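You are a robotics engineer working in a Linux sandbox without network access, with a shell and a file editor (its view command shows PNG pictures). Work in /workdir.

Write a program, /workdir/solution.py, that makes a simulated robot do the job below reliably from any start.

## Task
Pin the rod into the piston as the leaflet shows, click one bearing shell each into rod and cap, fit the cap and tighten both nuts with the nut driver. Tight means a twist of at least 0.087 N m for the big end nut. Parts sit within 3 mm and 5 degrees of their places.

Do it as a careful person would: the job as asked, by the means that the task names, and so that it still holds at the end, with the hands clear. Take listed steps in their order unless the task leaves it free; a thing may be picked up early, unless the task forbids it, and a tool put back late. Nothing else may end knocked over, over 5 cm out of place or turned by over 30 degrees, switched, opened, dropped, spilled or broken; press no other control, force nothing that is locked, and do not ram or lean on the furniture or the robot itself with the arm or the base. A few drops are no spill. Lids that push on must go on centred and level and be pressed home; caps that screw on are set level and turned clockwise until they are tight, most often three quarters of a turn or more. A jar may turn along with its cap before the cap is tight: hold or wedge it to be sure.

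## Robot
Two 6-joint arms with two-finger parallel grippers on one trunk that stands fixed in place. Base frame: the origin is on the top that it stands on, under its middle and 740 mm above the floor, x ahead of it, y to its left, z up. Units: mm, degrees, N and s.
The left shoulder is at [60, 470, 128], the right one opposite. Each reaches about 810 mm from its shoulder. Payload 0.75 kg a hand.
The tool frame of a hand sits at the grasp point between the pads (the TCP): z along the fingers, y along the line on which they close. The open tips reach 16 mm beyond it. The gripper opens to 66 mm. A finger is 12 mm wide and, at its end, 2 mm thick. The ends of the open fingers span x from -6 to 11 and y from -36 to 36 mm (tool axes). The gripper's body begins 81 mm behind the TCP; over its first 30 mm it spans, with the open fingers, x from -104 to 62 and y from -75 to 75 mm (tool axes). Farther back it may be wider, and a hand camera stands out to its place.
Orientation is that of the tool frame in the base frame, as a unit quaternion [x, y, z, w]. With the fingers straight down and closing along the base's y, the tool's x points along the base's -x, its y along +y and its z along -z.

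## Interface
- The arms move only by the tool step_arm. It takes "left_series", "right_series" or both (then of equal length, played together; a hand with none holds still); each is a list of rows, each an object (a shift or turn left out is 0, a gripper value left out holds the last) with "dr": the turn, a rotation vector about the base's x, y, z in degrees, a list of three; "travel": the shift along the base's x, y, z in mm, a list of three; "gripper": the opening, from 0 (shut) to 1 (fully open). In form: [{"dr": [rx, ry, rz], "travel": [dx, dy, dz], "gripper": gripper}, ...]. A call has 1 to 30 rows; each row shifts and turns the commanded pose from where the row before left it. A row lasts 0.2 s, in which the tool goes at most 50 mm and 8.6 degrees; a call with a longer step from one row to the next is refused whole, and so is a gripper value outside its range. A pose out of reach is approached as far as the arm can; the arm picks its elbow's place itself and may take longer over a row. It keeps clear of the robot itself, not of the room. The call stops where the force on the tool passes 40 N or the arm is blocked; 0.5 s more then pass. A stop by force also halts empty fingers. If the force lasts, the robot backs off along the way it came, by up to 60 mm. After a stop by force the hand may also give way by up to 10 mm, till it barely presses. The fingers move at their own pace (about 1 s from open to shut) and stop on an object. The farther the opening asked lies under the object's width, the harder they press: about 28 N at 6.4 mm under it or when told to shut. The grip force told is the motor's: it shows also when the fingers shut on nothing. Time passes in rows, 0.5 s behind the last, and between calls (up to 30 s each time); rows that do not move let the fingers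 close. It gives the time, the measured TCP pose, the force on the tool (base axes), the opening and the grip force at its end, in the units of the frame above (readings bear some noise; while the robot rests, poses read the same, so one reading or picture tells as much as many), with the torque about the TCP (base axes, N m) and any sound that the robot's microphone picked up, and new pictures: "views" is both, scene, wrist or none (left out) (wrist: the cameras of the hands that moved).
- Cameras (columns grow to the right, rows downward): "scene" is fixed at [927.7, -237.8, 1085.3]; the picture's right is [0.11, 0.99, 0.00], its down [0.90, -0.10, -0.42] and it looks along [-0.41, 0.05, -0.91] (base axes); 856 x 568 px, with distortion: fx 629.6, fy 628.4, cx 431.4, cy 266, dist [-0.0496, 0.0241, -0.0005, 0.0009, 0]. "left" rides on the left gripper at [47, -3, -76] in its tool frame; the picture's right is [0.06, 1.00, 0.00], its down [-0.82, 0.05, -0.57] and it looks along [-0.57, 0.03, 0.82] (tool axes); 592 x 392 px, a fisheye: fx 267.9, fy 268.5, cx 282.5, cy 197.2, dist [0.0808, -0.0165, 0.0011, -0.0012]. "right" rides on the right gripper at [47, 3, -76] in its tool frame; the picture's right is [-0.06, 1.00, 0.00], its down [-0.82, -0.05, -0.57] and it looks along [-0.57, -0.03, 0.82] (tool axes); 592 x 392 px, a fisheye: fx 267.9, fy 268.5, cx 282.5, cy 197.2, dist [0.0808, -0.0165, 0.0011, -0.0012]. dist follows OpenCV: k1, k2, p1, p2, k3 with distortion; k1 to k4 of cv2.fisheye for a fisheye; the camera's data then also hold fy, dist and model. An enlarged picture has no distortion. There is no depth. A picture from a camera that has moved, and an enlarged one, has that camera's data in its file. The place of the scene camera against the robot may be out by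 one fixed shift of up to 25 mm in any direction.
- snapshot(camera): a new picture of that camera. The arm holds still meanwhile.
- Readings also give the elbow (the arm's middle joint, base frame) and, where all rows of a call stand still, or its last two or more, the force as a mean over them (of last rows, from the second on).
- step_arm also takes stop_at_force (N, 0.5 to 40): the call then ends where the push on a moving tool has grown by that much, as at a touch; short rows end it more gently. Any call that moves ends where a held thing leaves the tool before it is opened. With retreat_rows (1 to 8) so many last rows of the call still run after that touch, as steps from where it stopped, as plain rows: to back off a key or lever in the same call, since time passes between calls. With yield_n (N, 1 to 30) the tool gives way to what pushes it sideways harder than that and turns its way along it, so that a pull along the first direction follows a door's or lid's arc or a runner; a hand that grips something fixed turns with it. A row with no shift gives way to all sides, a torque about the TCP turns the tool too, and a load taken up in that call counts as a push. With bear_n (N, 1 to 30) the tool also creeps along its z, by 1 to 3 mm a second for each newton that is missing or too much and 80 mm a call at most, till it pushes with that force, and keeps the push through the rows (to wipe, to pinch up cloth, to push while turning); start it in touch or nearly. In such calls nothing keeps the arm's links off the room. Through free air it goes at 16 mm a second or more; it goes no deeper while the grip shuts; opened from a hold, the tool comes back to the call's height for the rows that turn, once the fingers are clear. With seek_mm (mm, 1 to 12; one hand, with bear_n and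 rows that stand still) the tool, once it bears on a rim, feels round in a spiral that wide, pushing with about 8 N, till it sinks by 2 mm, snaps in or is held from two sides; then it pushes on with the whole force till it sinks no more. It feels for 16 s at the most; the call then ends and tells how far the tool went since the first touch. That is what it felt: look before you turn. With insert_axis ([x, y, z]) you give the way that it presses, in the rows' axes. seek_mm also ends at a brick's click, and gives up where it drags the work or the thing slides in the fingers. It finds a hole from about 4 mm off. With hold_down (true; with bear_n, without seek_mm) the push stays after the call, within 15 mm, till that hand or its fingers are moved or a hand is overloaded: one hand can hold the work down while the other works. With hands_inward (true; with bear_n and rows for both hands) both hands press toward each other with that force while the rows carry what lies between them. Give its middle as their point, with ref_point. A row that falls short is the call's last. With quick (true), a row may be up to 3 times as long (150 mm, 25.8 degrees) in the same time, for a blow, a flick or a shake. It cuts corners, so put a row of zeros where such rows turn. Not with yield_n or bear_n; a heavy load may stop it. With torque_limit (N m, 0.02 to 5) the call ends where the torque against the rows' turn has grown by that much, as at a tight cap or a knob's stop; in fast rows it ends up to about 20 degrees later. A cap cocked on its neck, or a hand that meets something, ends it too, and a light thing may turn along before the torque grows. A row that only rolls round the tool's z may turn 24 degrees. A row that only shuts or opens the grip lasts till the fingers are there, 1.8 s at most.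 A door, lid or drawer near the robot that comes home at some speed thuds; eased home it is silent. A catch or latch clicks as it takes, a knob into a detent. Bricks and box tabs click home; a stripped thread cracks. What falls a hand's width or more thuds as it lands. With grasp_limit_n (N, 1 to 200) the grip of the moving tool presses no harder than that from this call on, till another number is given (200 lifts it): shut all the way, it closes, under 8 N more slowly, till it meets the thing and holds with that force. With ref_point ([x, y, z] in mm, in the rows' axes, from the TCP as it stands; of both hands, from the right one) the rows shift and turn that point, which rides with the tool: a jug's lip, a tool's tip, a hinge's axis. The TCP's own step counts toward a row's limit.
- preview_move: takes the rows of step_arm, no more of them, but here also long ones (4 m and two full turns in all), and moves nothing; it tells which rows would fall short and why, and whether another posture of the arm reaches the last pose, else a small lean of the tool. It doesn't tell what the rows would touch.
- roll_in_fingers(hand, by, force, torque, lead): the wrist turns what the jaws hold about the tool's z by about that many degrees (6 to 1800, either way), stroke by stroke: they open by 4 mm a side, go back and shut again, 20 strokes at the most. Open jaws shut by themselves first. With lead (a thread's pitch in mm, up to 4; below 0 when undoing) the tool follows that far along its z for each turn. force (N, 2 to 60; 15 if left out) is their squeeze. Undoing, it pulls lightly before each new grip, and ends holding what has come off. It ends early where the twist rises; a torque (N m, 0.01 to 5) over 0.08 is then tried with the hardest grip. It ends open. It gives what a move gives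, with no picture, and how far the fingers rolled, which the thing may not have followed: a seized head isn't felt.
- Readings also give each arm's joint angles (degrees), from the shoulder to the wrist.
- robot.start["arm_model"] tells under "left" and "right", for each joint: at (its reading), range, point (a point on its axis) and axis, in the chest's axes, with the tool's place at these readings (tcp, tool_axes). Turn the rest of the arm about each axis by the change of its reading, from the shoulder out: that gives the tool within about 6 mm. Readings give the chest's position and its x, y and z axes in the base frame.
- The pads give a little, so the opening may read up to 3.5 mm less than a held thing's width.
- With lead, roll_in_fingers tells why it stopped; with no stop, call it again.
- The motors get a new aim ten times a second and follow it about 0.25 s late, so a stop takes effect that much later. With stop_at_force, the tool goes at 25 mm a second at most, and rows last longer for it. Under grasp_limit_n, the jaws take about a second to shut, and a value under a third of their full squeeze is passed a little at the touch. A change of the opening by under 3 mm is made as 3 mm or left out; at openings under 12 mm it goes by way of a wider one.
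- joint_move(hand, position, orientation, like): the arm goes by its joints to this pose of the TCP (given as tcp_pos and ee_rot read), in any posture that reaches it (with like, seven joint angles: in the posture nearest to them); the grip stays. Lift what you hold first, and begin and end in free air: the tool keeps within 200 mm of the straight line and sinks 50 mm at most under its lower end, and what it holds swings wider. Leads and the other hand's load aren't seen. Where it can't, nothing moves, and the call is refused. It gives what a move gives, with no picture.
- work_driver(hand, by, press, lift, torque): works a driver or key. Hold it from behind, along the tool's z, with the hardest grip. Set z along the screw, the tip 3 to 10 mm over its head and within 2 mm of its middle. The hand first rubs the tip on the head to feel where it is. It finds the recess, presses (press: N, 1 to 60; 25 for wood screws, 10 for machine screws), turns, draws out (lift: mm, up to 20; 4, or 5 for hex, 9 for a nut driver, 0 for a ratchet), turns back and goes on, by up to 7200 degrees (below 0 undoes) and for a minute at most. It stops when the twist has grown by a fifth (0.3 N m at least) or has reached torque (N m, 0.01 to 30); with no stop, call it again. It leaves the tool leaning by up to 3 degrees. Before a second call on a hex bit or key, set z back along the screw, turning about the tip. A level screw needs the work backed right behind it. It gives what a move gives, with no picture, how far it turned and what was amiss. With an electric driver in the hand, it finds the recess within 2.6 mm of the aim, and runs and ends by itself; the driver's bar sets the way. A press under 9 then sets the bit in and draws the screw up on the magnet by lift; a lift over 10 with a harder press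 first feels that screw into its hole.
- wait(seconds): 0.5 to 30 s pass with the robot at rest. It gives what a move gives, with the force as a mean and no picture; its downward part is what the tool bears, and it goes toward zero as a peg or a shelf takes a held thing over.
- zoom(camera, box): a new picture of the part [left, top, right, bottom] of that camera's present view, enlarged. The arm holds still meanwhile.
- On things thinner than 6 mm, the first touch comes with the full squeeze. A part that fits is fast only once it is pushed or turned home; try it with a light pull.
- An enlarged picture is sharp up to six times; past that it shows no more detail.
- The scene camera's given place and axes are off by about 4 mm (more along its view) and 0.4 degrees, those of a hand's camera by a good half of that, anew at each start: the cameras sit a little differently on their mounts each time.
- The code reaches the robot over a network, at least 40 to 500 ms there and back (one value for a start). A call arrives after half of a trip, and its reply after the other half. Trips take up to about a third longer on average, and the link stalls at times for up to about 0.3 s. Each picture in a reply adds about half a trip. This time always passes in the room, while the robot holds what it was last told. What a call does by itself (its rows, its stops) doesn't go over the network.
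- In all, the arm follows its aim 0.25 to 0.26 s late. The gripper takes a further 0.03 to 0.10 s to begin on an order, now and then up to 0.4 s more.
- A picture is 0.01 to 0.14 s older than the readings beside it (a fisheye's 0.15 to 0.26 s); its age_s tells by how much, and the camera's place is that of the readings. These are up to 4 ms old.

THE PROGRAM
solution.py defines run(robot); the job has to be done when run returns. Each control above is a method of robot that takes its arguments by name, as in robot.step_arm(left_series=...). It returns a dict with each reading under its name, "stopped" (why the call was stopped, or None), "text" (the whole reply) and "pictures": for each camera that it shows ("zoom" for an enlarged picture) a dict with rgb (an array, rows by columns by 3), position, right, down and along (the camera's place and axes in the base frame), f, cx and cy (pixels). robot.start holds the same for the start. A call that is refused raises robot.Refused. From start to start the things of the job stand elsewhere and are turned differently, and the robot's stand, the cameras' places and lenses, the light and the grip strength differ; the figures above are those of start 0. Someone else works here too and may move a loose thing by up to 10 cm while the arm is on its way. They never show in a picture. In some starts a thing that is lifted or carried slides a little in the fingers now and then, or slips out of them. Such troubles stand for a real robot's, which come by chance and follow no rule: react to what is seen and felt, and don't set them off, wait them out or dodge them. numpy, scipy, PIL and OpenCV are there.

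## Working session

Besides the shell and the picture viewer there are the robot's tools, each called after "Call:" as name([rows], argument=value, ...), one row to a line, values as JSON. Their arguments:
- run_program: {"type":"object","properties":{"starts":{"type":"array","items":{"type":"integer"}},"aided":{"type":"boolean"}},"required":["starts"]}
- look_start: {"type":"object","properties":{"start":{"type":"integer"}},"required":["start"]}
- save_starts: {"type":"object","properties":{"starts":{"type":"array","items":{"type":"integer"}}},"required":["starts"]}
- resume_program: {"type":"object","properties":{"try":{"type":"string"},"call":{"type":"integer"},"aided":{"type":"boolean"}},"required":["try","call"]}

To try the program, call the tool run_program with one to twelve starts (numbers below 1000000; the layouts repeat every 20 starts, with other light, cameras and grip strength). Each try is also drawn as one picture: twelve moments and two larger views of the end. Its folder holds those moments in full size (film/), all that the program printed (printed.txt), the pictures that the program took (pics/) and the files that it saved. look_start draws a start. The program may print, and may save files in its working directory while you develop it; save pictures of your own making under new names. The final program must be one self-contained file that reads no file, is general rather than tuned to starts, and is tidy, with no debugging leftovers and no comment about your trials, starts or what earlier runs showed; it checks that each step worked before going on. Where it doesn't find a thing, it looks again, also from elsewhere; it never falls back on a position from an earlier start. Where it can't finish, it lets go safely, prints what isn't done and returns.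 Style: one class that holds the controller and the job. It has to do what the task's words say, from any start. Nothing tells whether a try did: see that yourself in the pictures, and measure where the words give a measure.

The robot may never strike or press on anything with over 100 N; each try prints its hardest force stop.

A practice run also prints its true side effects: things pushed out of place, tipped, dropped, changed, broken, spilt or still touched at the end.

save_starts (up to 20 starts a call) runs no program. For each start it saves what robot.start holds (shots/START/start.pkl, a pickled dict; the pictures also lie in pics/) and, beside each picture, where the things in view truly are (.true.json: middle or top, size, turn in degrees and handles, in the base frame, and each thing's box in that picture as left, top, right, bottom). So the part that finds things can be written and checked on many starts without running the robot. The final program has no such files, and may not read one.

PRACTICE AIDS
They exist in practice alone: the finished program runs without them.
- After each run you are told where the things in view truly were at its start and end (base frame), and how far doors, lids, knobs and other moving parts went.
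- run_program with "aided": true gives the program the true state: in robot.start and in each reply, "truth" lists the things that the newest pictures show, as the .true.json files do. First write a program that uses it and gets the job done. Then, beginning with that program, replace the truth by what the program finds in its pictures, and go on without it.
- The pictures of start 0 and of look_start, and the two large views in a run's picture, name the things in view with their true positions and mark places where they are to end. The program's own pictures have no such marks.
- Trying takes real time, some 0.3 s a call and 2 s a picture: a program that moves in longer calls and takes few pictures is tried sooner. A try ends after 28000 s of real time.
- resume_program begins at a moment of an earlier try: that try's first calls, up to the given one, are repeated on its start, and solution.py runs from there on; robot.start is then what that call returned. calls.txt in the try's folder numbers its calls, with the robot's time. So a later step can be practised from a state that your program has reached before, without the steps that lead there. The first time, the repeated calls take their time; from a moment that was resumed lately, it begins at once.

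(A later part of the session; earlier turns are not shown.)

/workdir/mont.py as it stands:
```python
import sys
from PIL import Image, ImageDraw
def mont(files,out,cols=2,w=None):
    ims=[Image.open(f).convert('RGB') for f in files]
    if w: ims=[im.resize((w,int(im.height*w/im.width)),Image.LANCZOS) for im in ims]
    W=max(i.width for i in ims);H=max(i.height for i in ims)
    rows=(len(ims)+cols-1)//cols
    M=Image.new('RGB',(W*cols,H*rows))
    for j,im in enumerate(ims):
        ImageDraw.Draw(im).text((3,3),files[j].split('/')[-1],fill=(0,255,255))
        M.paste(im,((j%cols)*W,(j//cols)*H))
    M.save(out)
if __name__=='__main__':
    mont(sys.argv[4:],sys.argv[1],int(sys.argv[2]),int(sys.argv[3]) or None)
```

```bash
cd /workdir; cat src/f_steps.py
```

```text
    # ------------------------------------------------------------ taking and handing on

    def grip_costs(self, side, name, grip, places, way):
        """How awkward each grip is with the thing at each of the places, and shifted along its way from there."""
        poses = (np.array(places)[:, None] @ grip.poses).reshape(-1, 4, 4)
        cost = np.tile(grip.costs, len(places))
        for T, gap, want, weight in ((poses, grip.gap, 3, 1), (backed(poses, 40), grip.gap, 7, 0.6),
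                                     *((pose(shift) @ poses, grip.width, 5, 0.6) for shift in way)):
            near = cost < 60
            cost[near] += weight * self.strain(side, T[near], round(gap), [name], want)
            cost[~near] += 20
        return cost.reshape(len(places), -1)

    def grasp(self, side, name, grip, T, sink=0):
        """Comes up to a thing, looks at it and shuts the fingers on it, once they have sunk so far onto the ground.

        T is the tool's pose in the thing's frame.
        """
        self.travel(side, backed(self.where(name) @ T, 40), gap=grip.gap)
        if not self.holder(name):
            self.orient(side)
        if not (self.look([side], [name]) or self.look([side, "scene"], [name])):
            self.expect(name, self.on_ground(name) and self.look_tilted([side, "scene"], name))
            raise Unfinished(f"the {name} lies tilted")
        self.arms[side].grip = grip
        self.move(side, backed(self.where(name) @ T, 16))
        self.look([side], [name])
        goal = self.where(name) @ T
        if grip.gap - grip.width < 10:
            self.settle(side, backed(goal, 11), goal[:3, 2], 0.8)
            self.move(side, backed(goal, 6))
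        reached = self.settle(side, goal, goal[:3, 2], 0.8) < 3
        if sink:
            self.move(side, pose(-sink * Z) @ goal, 0 * Z)
        if not reached or not max(grip.width - 4.3, 0.45 * grip.width) < self.fingers(side, 0) < grip.width + 2:
            self.arms[side].snags.append(self.posture(side, goal))
            self.unsettle(name, spread(1.5, 2))
            raise Unfinished(f"the fingers missed the {name}")
        pads = pose(PAD - grip.depth * Z)
        slip = twist_of(inv(goal @ pads) @ self.things[side].pose @ pads) * [1, 0, 1, 0.5, 1, 0]
        held = inv(T @ pads @ pose(*slip.reshape(2, 3)) @ inv(pads))
        self.put(name, held, between_pads(held), side)
        self.reweigh(side)

    def expect(self, name, seen):
        """Breaks a step off if a thing was not seen where it should be."""
        if not seen:
            self.miss_thing(name, "is not where it should be")

    def reweigh(self, side):
        """Notes that the arm will sag differently now that it has taken or left a thing."""
        arm = self.arms[side]
        arm.friction_doubt = arm.friction_doubt + FRICTION_DOUBT

    def loosened(self, name):
        """Notes that a held thing may have shifted between the pads."""
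        self.unsettle(name, between_pads(self.things[name].pose))

    def let_go(self, name, doubt, place=None, parent=None):
        """Lets go of a thing, which stays where it is or settles at a place on its new parent."""
        side = self.holder(name)
        if place is None:
            place = inv(self.where(parent)) @ self.where(name)
        self.put(name, place, doubt, parent)
        self.draw_back(side)

    def draw_back(self, side):
        """Opens the fingers and backs away along them."""
        self.bear(side)
        self.fingers(side, self.arms[side].grip.gap)
        self.arms[side].grip = None
        self.reweigh(side)
        self.move(side, backed(self.things[side].pose, 35))

    def tool_for(self, name, T):
        """The pose of the tool that brings a held thing to this pose."""
        return T @ inv(self.where(name)) @ self.things[self.holder(name)].pose

    def hand_over(self, name, aim):
        """Passes a thing in the air to the other hand, which takes it by a grip that suits the aim."""
        giver, lean = self.holder(name), self.handling[name].lean
        taker, grip, held = aim.side, aim.grip, inv(self.things[name].pose)
        costs = aim.costs + clash(self.arms[giver].grip, held[None], grip, grip.poses)[0]
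        first, tilt, second = self.dice.uniform(0, (360, lean, 360), (20000, 3)).T
        places = spin(2, first) @ spin(1, tilt) @ spin(2, second)
        places[:, :3, 3] = self.dice.uniform((300, -200, 140), (580, 200, 480), (len(places), 3))
        places = self.arms[giver].base @ places
        places = places[joint_room(self.posture(giver, places @ held)) > 5]
        room = clearance(places, self.body(name), self.surroundings(giver, [taker]), 40)
        own, choices = short_of(room, 40, 6) + places[:, 2, 3] / 100 + short_of(places[:, 0, 3], -130, 40), []
        for k in np.argsort(costs)[:30]:
            if choices and costs[k] + 4 > min(choice[0] for choice in choices):
                break
            giving, taking = places @ held, places @ grip.poses[k]
            ends = [(giver, giving), (taker, taking), (taker, backed(taking, 40))]
            postures = np.array([self.posture(side, T) for side, T in ends])
            cost = short_of(joint_room(postures), 25, 10).sum(0) + self.effort(giver, giving, self.arms[giver].posture)
            cost += self.effort(taker, taking, aim.postures[k]) / 2 + own
            good = np.argsort(cost)[:150]
            cost = costs[k] + cost[good] + sum(self.strain(side, T[good], 66, [name], 20) for side, T in ends)
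            choices += [(c + self.crowding(taker, *postures[:, n]), k, places[n])
                        for c, n in sorted(zip(cost, good))[:10]]
        _, k, place = min(choices, key=lambda choice: choice[0])
        self.travel(giver, place @ held, margin=25)
        self.bear(giver)
        self.grasp(taker, name, grip, grip.poses[k])
        self.draw_back(giver)
        self.park(giver)
        self.expect(name, self.look([taker], [name]) or self.look([taker, "scene"], [name]))

    def crowding(self, side, others, *postures):
        """How near an arm in these postures comes to the other arm in its posture, the two hands apart."""
        arm, boxes = self.arms[side], self.arm_boxes(OTHER[side], others)
        room = np.minimum(arm_clearance(side, np.array(postures) + arm.offsets, arm.base, obstacles(boxes), 40),
                          clearance(self.true_pose(side, np.array(postures)), hand_body(66), obstacles(boxes[:2]), 40))
        return short_of(room, 40, 10).sum()

    def free_spots(self, name, rest):
        """Poses in which a held thing could be put down on the board, and how awkward each is."""
        side = self.holder(name)
        held = only(self.arms[side].grip, inv(self.things[name].pose)[None], [0.0])
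        spots = spin(2, self.dice.uniform(0, 360, 40000)) @ rest
        spots[:, :3, 3] += self.dice.uniform((-130, -300, BOARD_TOP), (70, 300, BOARD_TOP), (len(spots), 3))
        spots = spots[joint_room(self.posture(side, spots @ held.poses[0])) > 6]
        body = bundled(box_points(self.models[name].boxes, 18), 0.0)
        cost = short_of(clearance(spots, body, self.surroundings(side, (OTHER[side], "ground")), 20), 20, 4)
        spots, cost = spots[cost < 8][:1500], cost[cost < 8][:1500]
        cost += self.grip_costs(side, name, held, spots, [25 * Z])[:, 0]
        cost += self.effort(side, spots @ held.poses[0], self.arms[side].posture)
        good = np.argsort(cost)[:500]
        return spots[good], cost[good]

    def put_down(self, name, spot, rest):
        """Lowers a held thing onto the board and lets go of it."""
        side = self.holder(name)
        self.travel(side, self.tool_for(name, pose(25 * Z) @ spot))
        if name not in self.lost:
            self.look([side], [name])
        for height in (7, -1):
            self.advance(name, pose(height * Z) @ spot, -Z)
        place = flattened(self.where(name) @ inv(rest)) @ pose(BOARD_TOP * Z) @ rest
        self.let_go(name, in_world(spread((1, 1, 0.3), (0.3, 0.3, 2)), spot), place)

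    def lay_aside(self, name):
        """Puts a held thing on a free spot of the board, turned as it is."""
        rest = pose(turn=turn_of(self.where(name)))
        rest[2, 3] = -apply(rest, box_points(self.models[name].boxes, 999))[:, 2].min()
        spots = self.free_spots(name, rest)[0]
        self.check(len(spots), f"there is no place to lay the {name} down")
        self.put_down(name, spots[0], rest)

    def stand(self, name, rest, aims):
        """Puts a held thing on the board where it is easy to take again by the grip of one of the aims."""
        spots, cost = self.free_spots(name, rest)
        retaking = []
        for aim in aims:
            costs = aim.costs + grounded(aim.grip, rest)
            few = np.argsort(costs)[:8]
            grip = only(aim.grip, aim.grip.poses[few], aim.costs[few])
            retaking.append(self.grip_costs(aim.side, name, grip, spots, [25 * Z]) + (aim.side != self.holder(name))
                            + self.effort(aim.side, spots[:, None] @ grip.poses, aim.postures[few]))
        cost += np.concatenate(retaking, 1).min(1)
        self.check(len(cost) and cost.min() < 90, f"there is no place to stand the {name}")
        self.put_down(name, spots[cost.argmin()], rest)

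    def lift(self, name, way):
        """Lifts a thing that the fingers have just taken by these shifts, and sees how they hold it.

        One that sticks is swayed from side to side; if that does not free it, it is put back.
        """
        side, up = self.holder(name), unit(way[0])
        start, source = self.things[side].pose, self.where(name)
        self.sources[name] = source
        self.advance(name, pose(5 * up) @ source, up)
        for shift in np.linspace(5 * up, way[0], int(norm(way[0]) / 14) + 2)[1:]:
            if all(self.advance(name, pose(shift + sway) @ source, up) > 4 for sway in SWAYS):
                self.glide(side, start, 8, 0 * Z)
                self.let_go(name, spread(0.7, 1), source)
                raise Unfinished(f"the {name} sticks")
        for shift in way[1:]:
            self.glide(side, pose(shift) @ start, 14)
        self.loosened(name)
        self.expect(name, self.look([side], [name]) or self.look([side, "scene"], [name]))

    def pull_free(self, name):
        """Lifts a held part gently off what it is in or on; one that is caught there is left there."""
        side, sticks = self.holder(name), 0
        for _ in range(13):
            if clearance(self.where(name)[None], self.body(name), self.surroundings(side, [OTHER[side]]), 8) >= 8:
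                return
            step = 5 + 3 * sticks
            sticks = sticks + 1 if self.advance(name, pose(step * Z) @ self.where(name), Z) > 0.75 * step else 0
            if sticks == (2 if name in ("pin", *NUTS) else 3):
                self.let_go(name, spread(1, 1))
                return self.lost.add(name)

    def effort(self, side, poses, postures):
        """How far an arm has to go from poses to postures, as a cost; a wrist that must swing round counts the most."""
        moves = self.posture(side, poses.reshape(-1, 4, 4)).reshape(*poses.shape[:-2], 6) - postures
        return np.linalg.norm(moves * LEVERS, axis=-1) / 500 + short_of(150, np.abs(moves).max(-1), 30)

    def endings(self, name, kinds, places, before):
        """Aims: for each hand and kind of grip, the least cost of bringing a thing to one of the places, and how."""
        out = []
        for side, grip in kinds:
            costs = self.grip_costs(side, name, grip, places, before)
            best = costs.argmin(0)
            out.append(Record(side=side, grip=grip, costs=costs.min(0), best=best,
                              postures=self.posture(side, np.array(places)[best] @ grip.poses)))
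        return out

    def regrips(self, name, side, grip, aims):
        """The ways from a hand's grip to the grips of the aims, by a rest on the board or from hand to hand."""
        rests = self.handling[name].rests
        for rest in rests:
            retaking = min((aim.costs + grounded(aim.grip, rest)).min() for aim in aims)
            yield Record(costs=grounded(grip, rest) + retaking + 12, go=functools.partial(self.stand, name, rest, aims))
        for aim in aims:
            few = np.argsort(aim.costs)[:40]
            few = few[aim.costs[few] < LIMIT]
            if not rests and aim.side != side and len(few):
                yield Record(costs=(aim.costs[few] + clash(grip, grip.poses, aim.grip, aim.grip.poses[few])).min(1) + 7,
                             go=functools.partial(self.hand_over, name, aim))

    def relayed(self, name, aims):
        """Aims that are one change of grip away from the given ones."""
        out = []
        for side, grip in itertools.product(SIDES, self.handling[name].relays):
            ways = [way.costs for way in self.regrips(name, side, grip, aims)]
            if ways:
                out.append(Record(side=side, grip=grip, costs=grip.costs + np.min(ways, 0),
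                                  postures=np.tile(PARKING[side], (len(grip.poses), 1))))
        return out

    def choose(self, name, lift, places, before):
        """The easiest way to get a thing to one of the places: which hand takes it how, and what comes next.

        The shifts of lift lead it off its place, those of before off the new one.
        """
        how, holder, here = self.handling[name], self.holder(name), self.where(name)
        aims = self.endings(name, itertools.product(SIDES, how.finals), places, before)
        if holder:
            relays = [(holder, only(self.arms[holder].grip, inv(self.things[name].pose)[None], np.zeros(1)))]
            direct = self.endings(name, relays * relays[0][1].final, places, before)
        else:
            relays, direct = itertools.product(SIDES, how.relays), aims

        def taking(side, grip):
            return np.zeros(1) if holder else self.grip_costs(side, name, grip, [here], lift)[0]

        plans = [Record(side=aim.side, grip=aim.grip, go=None, best=aim.best,
                        costs=aim.costs + taking(aim.side, aim.grip)
                        + self.effort(aim.side, here @ aim.grip.poses, aim.postures)) for aim in direct]
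        starts = []
        for side, grip in relays:
            costs = taking(side, grip)
            few = np.argsort(costs)[:40]
            few = few[costs[few] < LIMIT]
            starts += [(side, only(grip, grip.poses[few], costs[few]))] * bool(len(few))
        for depth, enough in enumerate((7, 22)):
            if starts and not any(plan.costs.min() < enough for plan in plans):
                aims = self.relayed(name, aims) if depth else aims
                plans += [Record(side=side, grip=grip, go=way.go, costs=grip.costs + way.costs)
                          for side, grip in starts for way in self.regrips(name, side, grip, aims) if aims]
        plan = min(plans, key=lambda plan: plan.costs.min(), default=None)
        return plan if plan and plan.costs.min() < LIMIT else None

    def fetch(self, name, lift, places, before):
        """Gets a thing into a hand that can bring it to one of the places; returns the hand and the place's number."""
        for _ in range(7):
            self.locate(name)
            if self.on_ground(name) and not self.at_home(name, 25):
                lift = [25 * Z]
            plan = self.choose(name, lift, places, before)
            if self.eases(name, plan, places, before):
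                continue
            if not plan:
                self.miss_thing(name, "lies where no hand can take it")
            k = plan.costs.argmin()
            self.park(OTHER[plan.side])
            if not self.holder(name):
                self.grasp(plan.side, name, plan.grip, plan.grip.poses[k])
                self.lift(name, lift)
            if plan.go is None:
                return plan.side, plan.best[k]
            plan.go()
        raise Unfinished(f"the {name} does not come to lie right in a hand")

    def eases(self, name, plan, places, before):
        """Moves a part for which there is no good plan, if that can be done with more ease; tells whether so."""
        limit = plan.costs.min() - 12 if plan else 2.5 * LIMIT
        if self.holder(name):
            if not plan:
                self.lay_aside(name)
            return not plan
        if name in NUTS:
            return self.on_ground(name) and limit > 14 and self.shift_nut(name, places, before, limit)
        return (not plan or self.on_ground(name) and limit > 20) and self.take_askew(name, limit - 8 * bool(plan))

    def on_ground(self, name):
        """Whether a part lies on the bare board or table."""
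        corners = self.corners(name)
        return not self.holder(name) and not self.at_home(name) and corners[:, 2].min() < ground_at(corners.mean(0)) + 6

    def sift(self, side, name, gap, angles, poses_for, costs_of):
        """Improves random rows of angles for a grip in a tight place; returns the least cost, the hand and that row."""
        room = joint_room(self.posture(side, poses_for(angles)), JOINT_ENDS)
        angles = angles[np.argsort(room < 0, kind="stable")[:2500]]
        for jitter in (6, 3, 1.5, 0):
            poses = poses_for(angles)
            cost = costs_of(angles) + sum(self.strain(side, T, gap, [name], 3, 400, JOINT_ENDS)
                                          for T in (pose(2 * Z) @ poses, backed(poses, 40)))
            angles = np.repeat(angles[np.argsort(cost)[:20]], 40, 0)
            angles += self.dice.normal(0, jitter, angles.shape) * [1, 1, 1, 0]
        return cost.min(), side, angles[:1]

    def shift_nut(self, name, places, before, limit):
        """Moves a nut from a tight place to an open one, if a slanted grip costs under the limit; tells whether so."""
        here, middle, gap = self.where(name), self.corners(name).mean(0), 17
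        place = np.r_[middle[:2], ground_at(middle)]
        angles = np.c_[self.dice.uniform((0, 0, -28), (360, 62, 28), (40000, 3)), self.dice.choice((0, 180), 40000)]
        cost, side, angles = min(self.sift(side, name, gap, angles, functools.partial(slanted_poses, place, gap),
                                           lambda rows: short_of(15, np.abs(rows[:, 2]), 5)) for side in SIDES)
        if cost < limit:
            self.park(OTHER[side])
            grip = Record(width=11.5, gap=gap, depth=1.5, final=False)
            self.grasp(side, name, grip, inv(here) @ slanted_poses(place, gap, angles)[0], sink=2.5)
            self.lost.add(name)
            self.glide(side, backed(self.things[side].pose, 30), 8, 0 * Z)
            aims = self.endings(name, itertools.product(SIDES, self.handling[name].finals), places, before)
            self.stand(name, pose(-place) @ here, aims + self.relayed(name, aims))
        return cost < limit

    def skewed_grip(self, side, name, grip):
        """The best grip of a kind that is turned off its usual poses: its cost, the hand, its poses open and shut."""
        here, gap = self.where(name), min(grip.gap + 12, 66)
        own = obstacles([(here, self.models[name].boxes)])

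        def poses_for(angles):
            return skewed_poses(here @ grip.poses[angles[:, 3].astype(int)], grip.depth, angles)

        def costs_of(angles):
            poses = poses_for(angles)
            return (np.square(angles[:, :3] / (12, 45, 6)).sum(1)
                    + short_of(clearance(poses, hand_body(gap), own, 3), 3, 0.8)
                    + self.strain(side, pose(25 * Z) @ poses, round(grip.width), [name], 3, 400, JOINT_ENDS))

        angles = np.c_[self.dice.normal(0, (20, 50, 6), (40000, 3)), self.dice.integers(len(grip.poses), size=40000)]
        cost, side, angles = self.sift(side, name, gap, angles, poses_for, costs_of)
        grip, shut = Record(**dict(vars(grip), gap=gap, final=False)), inv(here) @ poses_for(angles * [0, 1, 0, 1])[0]
        return Record(cost=cost + grip.costs.min(), side=side, grip=grip, shut=shut,
                      open=inv(here) @ poses_for(angles)[0])

    def take_askew(self, name, limit):
        """Takes a part with the fingers askew, so that it turns square as they shut, if that costs under the limit."""
        kinds = [grip for grip in self.handling[name].relays if grip.width > 5]
        best = min((self.skewed_grip(side, name, grip) for side in SIDES for grip in kinds),
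                   key=lambda choice: choice.cost)
        if best.cost < limit:
            self.park(OTHER[best.side])
            self.grasp(best.side, name, best.grip, best.open)
            self.put(name, inv(best.shut), between_pads(inv(best.shut), 2.5), best.side)
            self.lift(name, [25 * Z])
        return best.cost < limit

    def locate(self, name):
        """Finds a part that is not where it was, or whose place is known only roughly."""
        if name not in self.lost:
            return
        if self.holder(name) and not self.find_in_hand(name):
            self.lay_aside(name)
        found = (self.holder(name) or name in self.things and not self.on_ground(name) and self.look_under(name)
                 or any(self.inspect(name, place) or name not in NUTS and k < 5 and self.inspect_leaning(name, place)
                        for k, place in enumerate(apart(self.likely_places(name), 8))))
        if not found:
            raise Missing(f"the {name} is not to be found")
        self.lost.discard(name)

    def look_under(self, name):
        """Looks for a part where it was last, a little higher, in what it may have sunk into, and where it lay."""
        corners, last, turns = self.corners(name), self.where(name), WITHIN_SIXTH if name == "driver" else HALVES[:1]
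        drops = np.arange(-10, min(corners[:, 2].min(), 65), 5)
        corners = np.r_[corners + 18 * Z, corners - (drops[-1] + 10) * Z]
        places = [pose(-drop * Z) @ last for drop in drops]
        if name in self.sources and norm((self.sources[name] - last)[:2, 3]) < 25:
            places.append(self.sources[name])
        side = self.look_over(corners.mean(0), 110)
        views = [self.view(camera, corners) for camera in (side, "scene") if camera]
        return self.rediscover(views, name, [T @ turn for T in places for turn in turns],
                               functools.partial(in_world, spread((1.5, 1.5, 2.5), 3)), least=0.68)

    def look_tilted(self, cameras, name):
        """Looks whether a part on the ground lies tilted about where it was thought to lie."""
        corners = self.corners(name)
        middle = pose(corners.mean(0))
        views = [self.view(camera, np.r_[corners - 6, corners + 6]) for camera in cameras]
        poses = [middle @ pose(turn=(x, y, 0)) @ inv(middle) @ self.where(name)
                 for x in (-14, 0, 14) for y in (-14, 0, 14)]
        return self.rediscover(views, name, poses, functools.partial(in_world, spread(2.5, 6)))

    def inspect(self, name, place):
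        """Looks from close by for a part that lies near a place."""
        distance, reach, size = (80, 16, 30) if name in NUTS else (140, 85, 125)
        place = np.r_[place[:2], ground_at(place)]
        box = place + box_points(np.array([(-size, size, -size, size, 0, size / 2)]), 999)
        cameras = filter(None, (self.look_over(place + 5 * Z, distance), "scene"))
        return any(self.search(self.view(camera, box), name, place, reach) for camera in cameras)

    def inspect_leaning(self, name, place):
        """Looks for a part that leans on something near a place: first from above, then for its depth from a hand."""
        for side in SIDES:
            self.park(side)
        place, last = np.r_[place[:2], ground_at(place)], self.where(name)
        box = place + box_points(np.array([(-130, 130, -130, 130, 0, 120)]), 999)
        guesses = self.guess_poses(self.view("scene", box), name, place)
        if not guesses:
            return False
        ray = unit(self.where("scene camera")[:3, 3] - place)
        self.put(name, pose(15 * ray) @ guesses[0], spread(1, 1))
        corners = np.r_[self.corners(name) - 35 * ray, self.corners(name) + 35 * ray]
        side = self.look_over(corners.mean(0), 150)
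        views = [self.view(camera, corners) for camera in (side, "scene") if camera]
        self.put(name, last, spread(1, 1))
        poses = [pose(shift * ray) @ T for T in guesses for shift in range(-24, 61, 12)]
        doubt = functools.partial(in_world, spread(4.5, 5))
        return bool(side) and self.rediscover(views, name, poses, doubt, least=0.68)

    def likely_places(self, name):
        """Where a part may lie: under where it was, where the scene camera shows something, then all over the table."""
        if name in self.things:
            yield self.corners(name).mean(0)
        for side in SIDES:
            self.park(side)
        view, others = self.view("scene"), [other for other in PARTS if other != name and other in self.things]
        if name in NUTS:
            yield from self.nut_spots(view, set(others) & set(NUTS))[:3]
        else:
            known = [*map(self.corners, others), *self.backdrop.parts]
            spots = changed_spots(view.picture, self.backdrop.picture, self.where("scene camera"), known)
            yield from [place for _, place in spots[:4]]
        for y, x in itertools.product((-85, 85, -255, 255, -425, 425), (-40, 120, -200)):
            if name in NUTS:
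                side = self.look_over(np.array([x, y, BOARD_TOP + 5]), 190)
                yield from self.nut_spots(self.view(side), set(others) & set(NUTS))[:2] if side else ()
            else:
                yield np.array([x, y, 0])

    def sits(self, name, places, shift, turn):
        """Whether a part that no hand holds lies so near one of these places."""
        self.locate(name)
        return not self.holder(name) and self.near(name, places, shift, turn)

    def attach(self, name, parent):
        """Notes that a part which has been found by itself sits on another."""
        if self.things[name].parent != parent:
            self.put(name, inv(self.where(parent)) @ self.where(name), spread(0.5, 1), parent)

    def bring(self, name, T, way, points, tolerance=0.5):
        """Settles a held thing at a pose, so that these points of it lie true across the way."""
        points = apply(self.things[name].pose, points)
        self.settle(self.holder(name), self.tool_for(name, T), way, tolerance, points, lengthwise=0.28)

    def advance(self, name, T, way, force=0):
        """Moves a held thing straight on to a pose; returns how far it stayed behind along the way."""
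        self.move(self.holder(name), self.tool_for(name, T), force * way)
        return (T - self.where(name))[:3, 3] @ way

    def level_shift(self, side, ahead, across=0):
        """A level shift, told by the way that a hand's fingers point."""
        heading = unit(self.things[side].pose[:3, 2] * [1, 1, 0])
        return pose(ahead * heading + across * np.cross(Z, heading))

    def feed(self, name, places, way, forces):
        """Moves a held thing on through these poses, pushing harder where it sticks; tells whether it came through."""
        forces = list(forces)
        for T in places:
            while self.advance(name, T, way, forces[0]) > 1.9:
                del forces[0]
                if not forces:
                    return False
        return True

    def handier(self, costs, poses):
        """The hand and the pose that cost least, given the costs of the poses for each hand; parks the other hand."""
        side = min(SIDES, key=lambda side: costs[side].min() + 2 * (norm(self.arms[side].posture - PARKING[side]) < 5))
        self.park(OTHER[side])
        return side, poses[costs[side].argmin()]

    def point_at(self, name, point, tilts):
        """Brings the handier arm's shut fingertips over a point of a thing; returns the arm and its pose on that."""
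        poses = pokes(apply(self.where(name), point), -Z, tilts, range(0, 360, 15)).poses
        side, T = self.handier({side: self.strain(side, pose(4 * Z) @ poses, 0, want=4)
                                + self.strain(side, pose(25 * Z) @ poses, 0, want=12) for side in SIDES}, poses)
        self.travel(side, pose(25 * Z) @ T, gap=0)
        return side, inv(self.where(name)) @ T
```

```bash
cd /workdir; P=runs/070_start80/pics; python mont.py pics/m80a.png 6 300 $P/436_zoom.png $P/439_zoom.png $P/450_zoom.png $P/454_zoom.png $P/455_zoom.png $P/459_zoom.png $P/470_zoom.png $P/471_zoom.png $P/473_zoom.png $P/478_zoom.png $P/483_zoom.png $P/484_zoom.png $P/489_zoom.png $P/492_zoom.png $P/502_zoom.png $P/506_zoom.png $P/507_zoom.png $P/509_zoom.png $P/513_zoom.png $P/515_zoom.png $P/517_zoom.png $P/518_zoom.png $P/525_zoom.png $P/526_zoom.png; python mont.py pics/m80b.png 5 360 $P/530_zoom.png $P/541_zoom.png $P/543_zoom.png $P/549_zoom.png $P/552_zoom.png $P/562_zoom.png $P/570_zoom.png $P/573_zoom.png $P/581_zoom.png $P/584_zoom.png $P/585_zoom.png $P/588_zoom.png $P/597_zoom.png $P/598_zoom.png $P/607_zoom.png
```

```text
(no output)
```

View /workdir/pics/m80a.png

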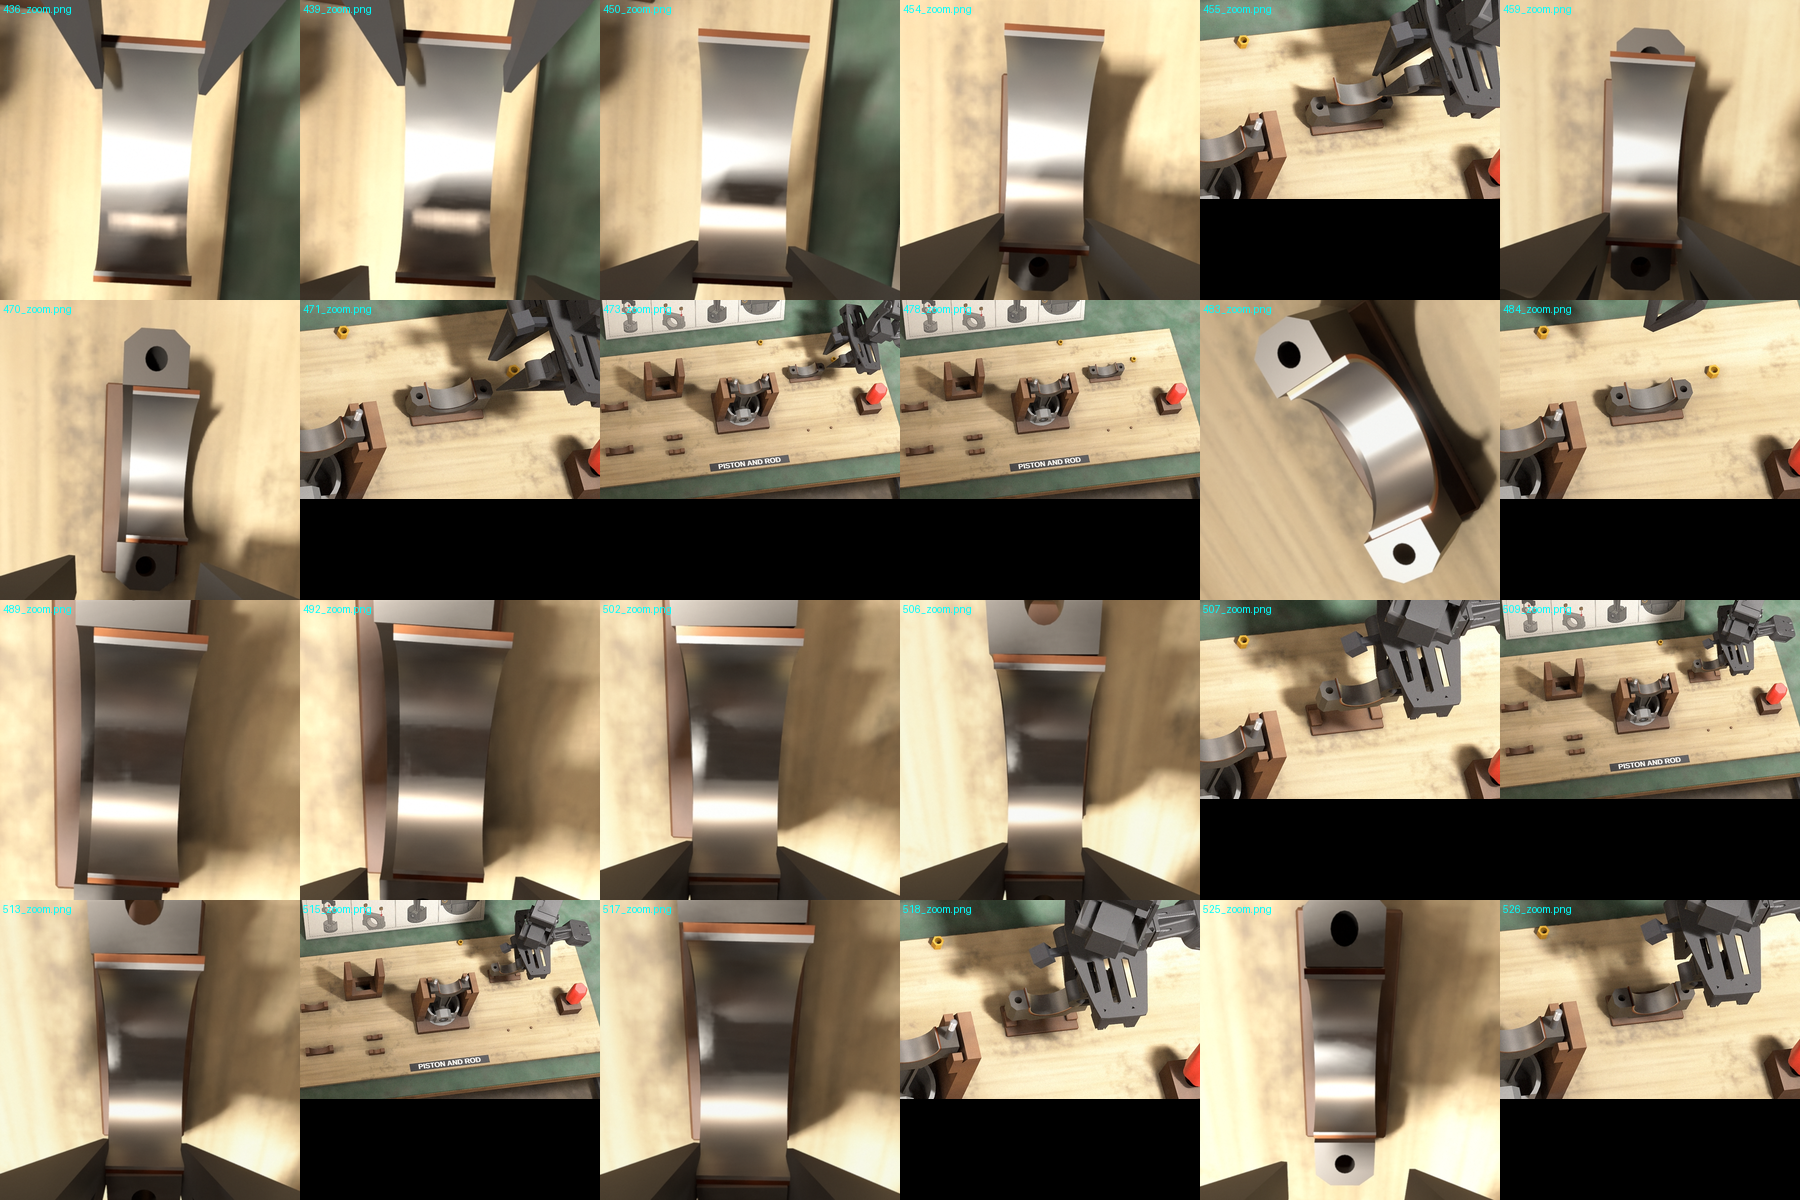

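View /workdir/pics/m80b.png

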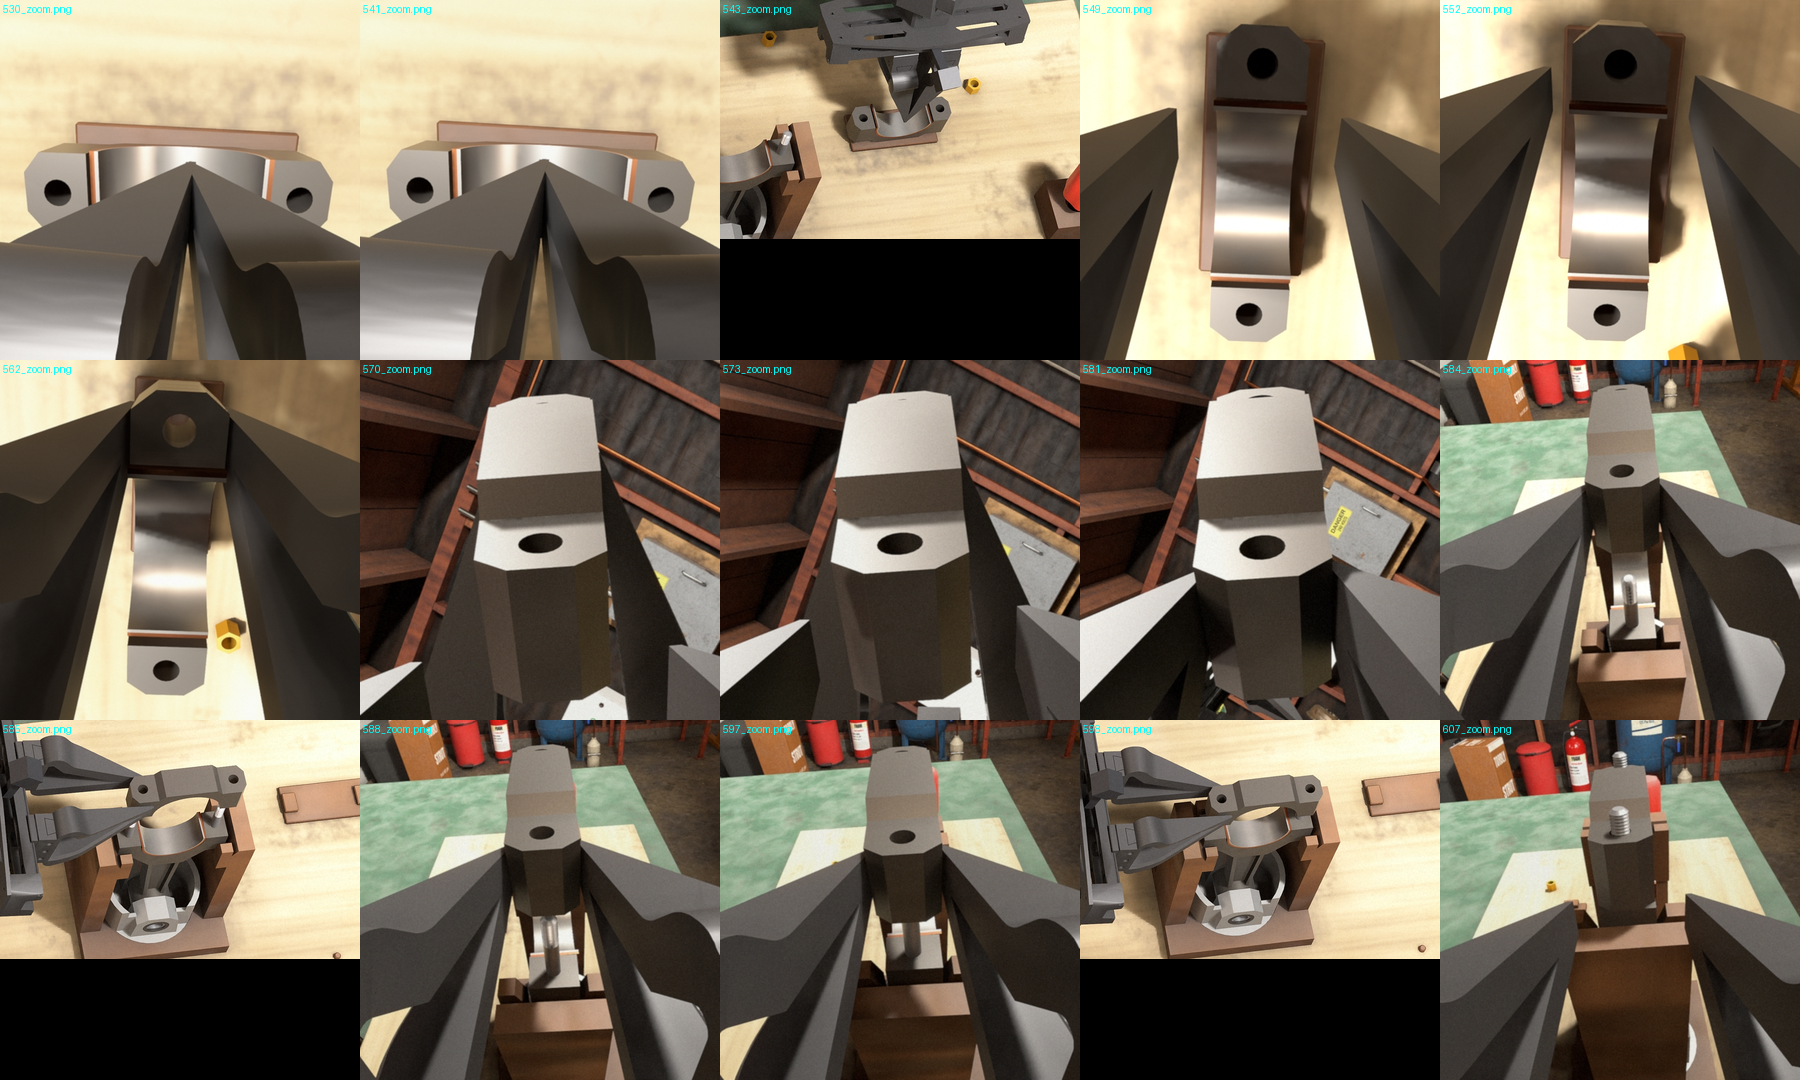

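```bash
cd /workdir; ls runs | tail -40; f=runs/069_start64/log.txt; grep -n -i "snap\b\|heard\|click" $f | head; grep -n "press_shell" $f | head -20; cat build.py | head -120
```

```text
066_start136
066_start41
066_start43
066_start48
066_start52
066_start54
066_start57
066_start65
067_start40
067_start42
067_start44
067_start46
067_start49
067_start51
067_start63
067_start72
068_start53
068_start58
068_start59
068_start60
068_start61
068_start62
068_start67
068_start70
069_start64
069_start66
069_start68
069_start69
069_start71
069_start73
069_start74
069_start75
070_start77
070_start78
070_start79
070_start80
070_start81
070_start82
070_start83
070_start84
216:[298 t464] === STEP 5 clicking a shell into the rod
247:[351 t543] SOUND heard: snap 'snap'
253:[356 t547] === STEP 6 clicking a shell into the cap
295:[429 t662] SOUND heard: snap 'snap'
"""python build.py [final | logged | SCRIPT]: concatenates src into dev/core.py; solution.py is the final file, that with logging, or a dev stub"""
import sys,glob,re
src=''.join(open(f).read() for f in sorted(glob.glob('/workdir/src/*.py')))
open('/workdir/dev/core.py','w').write(src)
rd=lambda n: open(f'/workdir/dev/{n}.py').read()
if len(sys.argv)>1:
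    if sys.argv[1]=='final': out=src
    elif sys.argv[1]=='logged':
        t=rd('tools'); dv=rd('dv')
        dv=re.sub(r'^(from tools import \*|from rec import Rec|import core)\n','',dv[:dv.index('def begin')],flags=re.M)
        out=src+'\nfrom PIL import Image\n'+t[t.index('def overlay'):t.index('def tile')]+rd('rec').split('def load')[0]+dv+'def run(robot):\n    Dev(Rec(robot)).run()\n'
        out=out.replace("pickle.dump(d,open(f'ck_{tag}.pkl','wb'))","pickle.dump(plain(d),open(f'ck_{tag}.pkl','wb'))")
        out+='''def plain(x):
    if isinstance(x,dict): return {k:plain(v) for k,v in x.items()}
    return x
'''
    else: out="import sys; sys.path.insert(0,'/workdir/dev')\n"+rd(sys.argv[1])
    open('/workdir/solution.py','w').write(out)
```

```bash
cd /workdir; python - <<'E'
import glob,os
for d in sorted(glob.glob('runs/070_*')):
    print(d, open(d+'/printed.txt').read().replace('\n',' | ')[:600])
E
sed -n 1,216p src/b_models.py | grep -n -A22 "def shell_model\|def cap_model\|^HOMES\|^RESTS"
```

```text
runs/070_start77 Trouble: the rod slipped out of the fingers. | The rod is pinned into the piston, both shells and the cap are in, and both nuts are tight. | 
runs/070_start78 Trouble: the left hand is held back. | Trouble: the shell 2 does not click into the rod. | Trouble: the cap slipped out of the fingers. | Trouble: the left arm would have to swing round. | The rod is pinned into the piston, both shells and the cap are in, and both nuts are tight. | 
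runs/070_start79 The rod is pinned into the piston, both shells and the cap are in, and both nuts are tight. | 
runs/070_start80 Trouble: the shell 1 is not where it should be. | The rod is pinned into the piston, both shells and the cap are in, and both nuts are tight. | 
runs/070_start81 Trouble: the nut 2 is not where it should be. | Trouble: the left hand met something. | The rod is pinned into the piston, both shells and the cap are in, and both nuts are tight. | 
runs/070_start82 Trouble: the piston slipped out of the fingers. | The rod is pinned into the piston, both shells and the cap are in, and both nuts are tight. | 
runs/070_start83 Trouble: the piston slipped out of the fingers. | Trouble: the piston slipped out of the fingers. | Trouble: the pin slipped out of the fingers. | Trouble: the pin is not where it should be. | The rod is pinned into the piston, both shells and the cap are in, and both nuts are tight. | 
runs/070_start84 The rod is pinned into the piston, both shells and the cap are in, and both nuts are tight. | 
9:HOMES = {"piston": (0, 0, 0), "rod": (-70, -160, 151.6), "pin": (60, -150, 34.5), "cap": (-70, 160, 48),
10-         "shell 1": (60, -270, 46.1), "shell 2": (-40, -270, 46.1), "driver": (20, 280, BOARD_TOP)}
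11-LOADS = {  # the weight (N) of each heavier part, and at which z of its frame that acts
12-    "piston": (3.4, 33), "rod": (4.0, -52), "pin": (0.8, 0), "cap": (1.6, -14), "driver": (0.6, 55)}
13-GROUND_BOXES = np.array([(-900, 900, -1200, 1200, -100, 0), (-170, 130, -340, 340, 0, BOARD_TOP)])
14-
15-
16-def ground_at(place):
17-    """The height of the board or the table under a place."""
18-    return BOARD_TOP * (abs(place[0] + 20) < 150 and abs(place[1]) < 340)
19-
20-
21-def both_sides(outline):
22-    outline = np.array(outline, float)
23-    return np.r_[outline, (outline * [-1, 1])[::-1]]
24-
25-
26-def mirrored(boxes, axis):
27-    """Boxes (x0, x1, y0, y1, z0, z1) together with their mirror images."""
28-    boxes = np.array(boxes, float).reshape(-1, 3, 2)
29-    images = boxes.copy()
30-    images[:, axis] = -boxes[:, axis, ::-1]
31-    return np.r_[boxes, images].reshape(-1, 6)
--
115:def cap_model():
116-    """Its origin is the middle of its bore; z points out of the split face."""
117-    arch = prism(np.r_[[(17.5, -29), (21.5, -24), (23.51, -24)], arc(23.5, 0, -180, 25),
118-                       [(-23.51, -24), (-21.5, -24), (-17.5, -29)]], 0, -10, 10, step=1)
119-    shapes = [trimmed(arch, (np.abs(arch.points[:, 1]) < 23.2) | (arch.points[:, 2] > -3))]
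120-    for s in (-1, 1):
121-        boss = prism(both_sides([(10, 23.5), (10, 35), (5, 39)]) * [1, s], 2, -CAP_BOSS, 0, step=1)
122-        hole = arc(3.45, count=16, centre=(0, s * STUD_Y))
123-        shapes += [trimmed(boss, np.abs(boss.points[:, 1]) > 23.8),
124-                   marking(hole, 2, 0, 1), marking(hole, 2, -CAP_BOSS, -1)]
125-    return model(shapes, [(-10, 10, -21, 21, -29, -22), *mirrored([(-10, 10, 21, 39, -CAP_BOSS, 0)], 1)])
126-
127-
128:def shell_model():
129-    """It lies in its frame as the cap does."""
130-    return model([prism(np.r_[arc(23.5, 0, -180, 25), arc(SHELL_BORE, -180, 0, 25)], 0, -10.2, 10.2, step=1)]
131-                 + [marking(rectangle(-10.2, 10.2, s * SHELL_BORE, s * 22.3), 2, 0, 1, step=1) for s in (-1, 1)],
132-                 [(-10.2, 10.2, -15, 15, -23.5, -SHELL_BORE), *mirrored([(-10.2, 10.2, 17, 23.5, -16, 0)], 1)])
133-
134-
135-def pin_model():
136-    return model([lathe([(7.6, -28), (9, -25.75), (9, 25.75), (7.6, 28)], 0, step=1, crease=50)]
137-                 + [marking(arc(5.43), 0, s * 28, s) for s in (-1, 1)], (-28, 28, -9, 9, -9, 9))
138-
139-
140-def hexagon(across, height):
141-    """Its flats face along x."""
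142-    return lift(arc(across / np.sqrt(3), 30, 390, 6), 2, height)
143-
144-
145-def nut_model():
146-    holes = [marking(arc(3.27, count=24), 2, height, side, step=0.5) for height, side in ((0, -1), (NUT_HEIGHT, 1))]
147-    return model([loft([hexagon(10, 0), hexagon(10, NUT_HEIGHT)], step=0.5), *holes], (-5, 5, -5.5, 5.5, 0, NUT_HEIGHT))
148-
149-
150-def driver_model():
--
168:RESTS = {  # the poses in which a part lies on flat ground, each with the turn after which it looks the same
169-    "piston": [(pose(-BOARD_TOP * Z), 180)], "rod": [(pose((52, 0, 10)) @ ON_SIDE, 360)],
170-    "pin": [(pose(9 * Z, -90 * Z), 180), (pose(28 * Z, -90 * Y), 1)],
171-    "cap": [(pose((14, 0, 10)) @ ON_SIDE, 360), (spin(0, 180), 180), (pose(29 * Z), 180)],
172-    "shell": [(pose((14, 0, 10.2)) @ ON_SIDE, 360), (spin(0, 180), 180), (pose(23.5 * Z), 180)],
173-    "driver": [(pose((0, 55, 13.8), 90 * X), 360)],
174-    "nut": [(np.eye(4), 60), (pose((0, -4.5, 5), 90 * Z) @ ON_SIDE, 180)]}
175-LEAFLET_LEAN = pose((96, 0, 1), (0, -29.5, 0))
176-
177-
178-# ---------------------------------------------------------------- the hand, in the tool's axes
179-
180-PAD = np.array([3.3, 0, 16.1])
181-FINGER_SECTIONS = [(16.1, -1.6, 8.2, 0, 0.8), (0, -7.3, 11.3, 1.7, 7.1), (-25, -16.4, 16.4, 4.3, 19.7),
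182-                   (-40, -21.8, 19, 5.8, 26), (-46, -24, 24, 6.4, 42), (-76, -30, 22, 9, 42)]
183-FINGER_EDGES = [((8.23, 0.05, 16.43), (-1.6, -0.19, 15.83)), ((-1.6, -0.19, 15.83), (-19.2, 4.72, -32.8)),
184-                ((9.48, -0.06, 13.9), (15.86, 17.55, -20.9)), ((1.7, 1.9, -2.2), (-10.5, 5.24, -36.3)),
185-                ((2.1, 1.86, -1.8), (6.01, 4.0, -22.6)), ((9.0, 0.5, 12.3), (15.3, 4.08, -20.9))]
186-PALM_BOXES = np.array([(-22, 22, -76, 76, -111, -76), (34, 63, -17, 17, -98, -66), (-119, -60, -28, 28, -146, -89),
187-                       (-62, 36, -26, 26, -200, -105)], float)
188-CAMERA_MOUNTS = {"left": pose((47.1, -2.8, -75.5), (-28.07, -26.4, 83.6)),
189-                 "right": pose((46.94, 2.83, -76.07), (-26.84, -28.52, 90.2))}
190-
```

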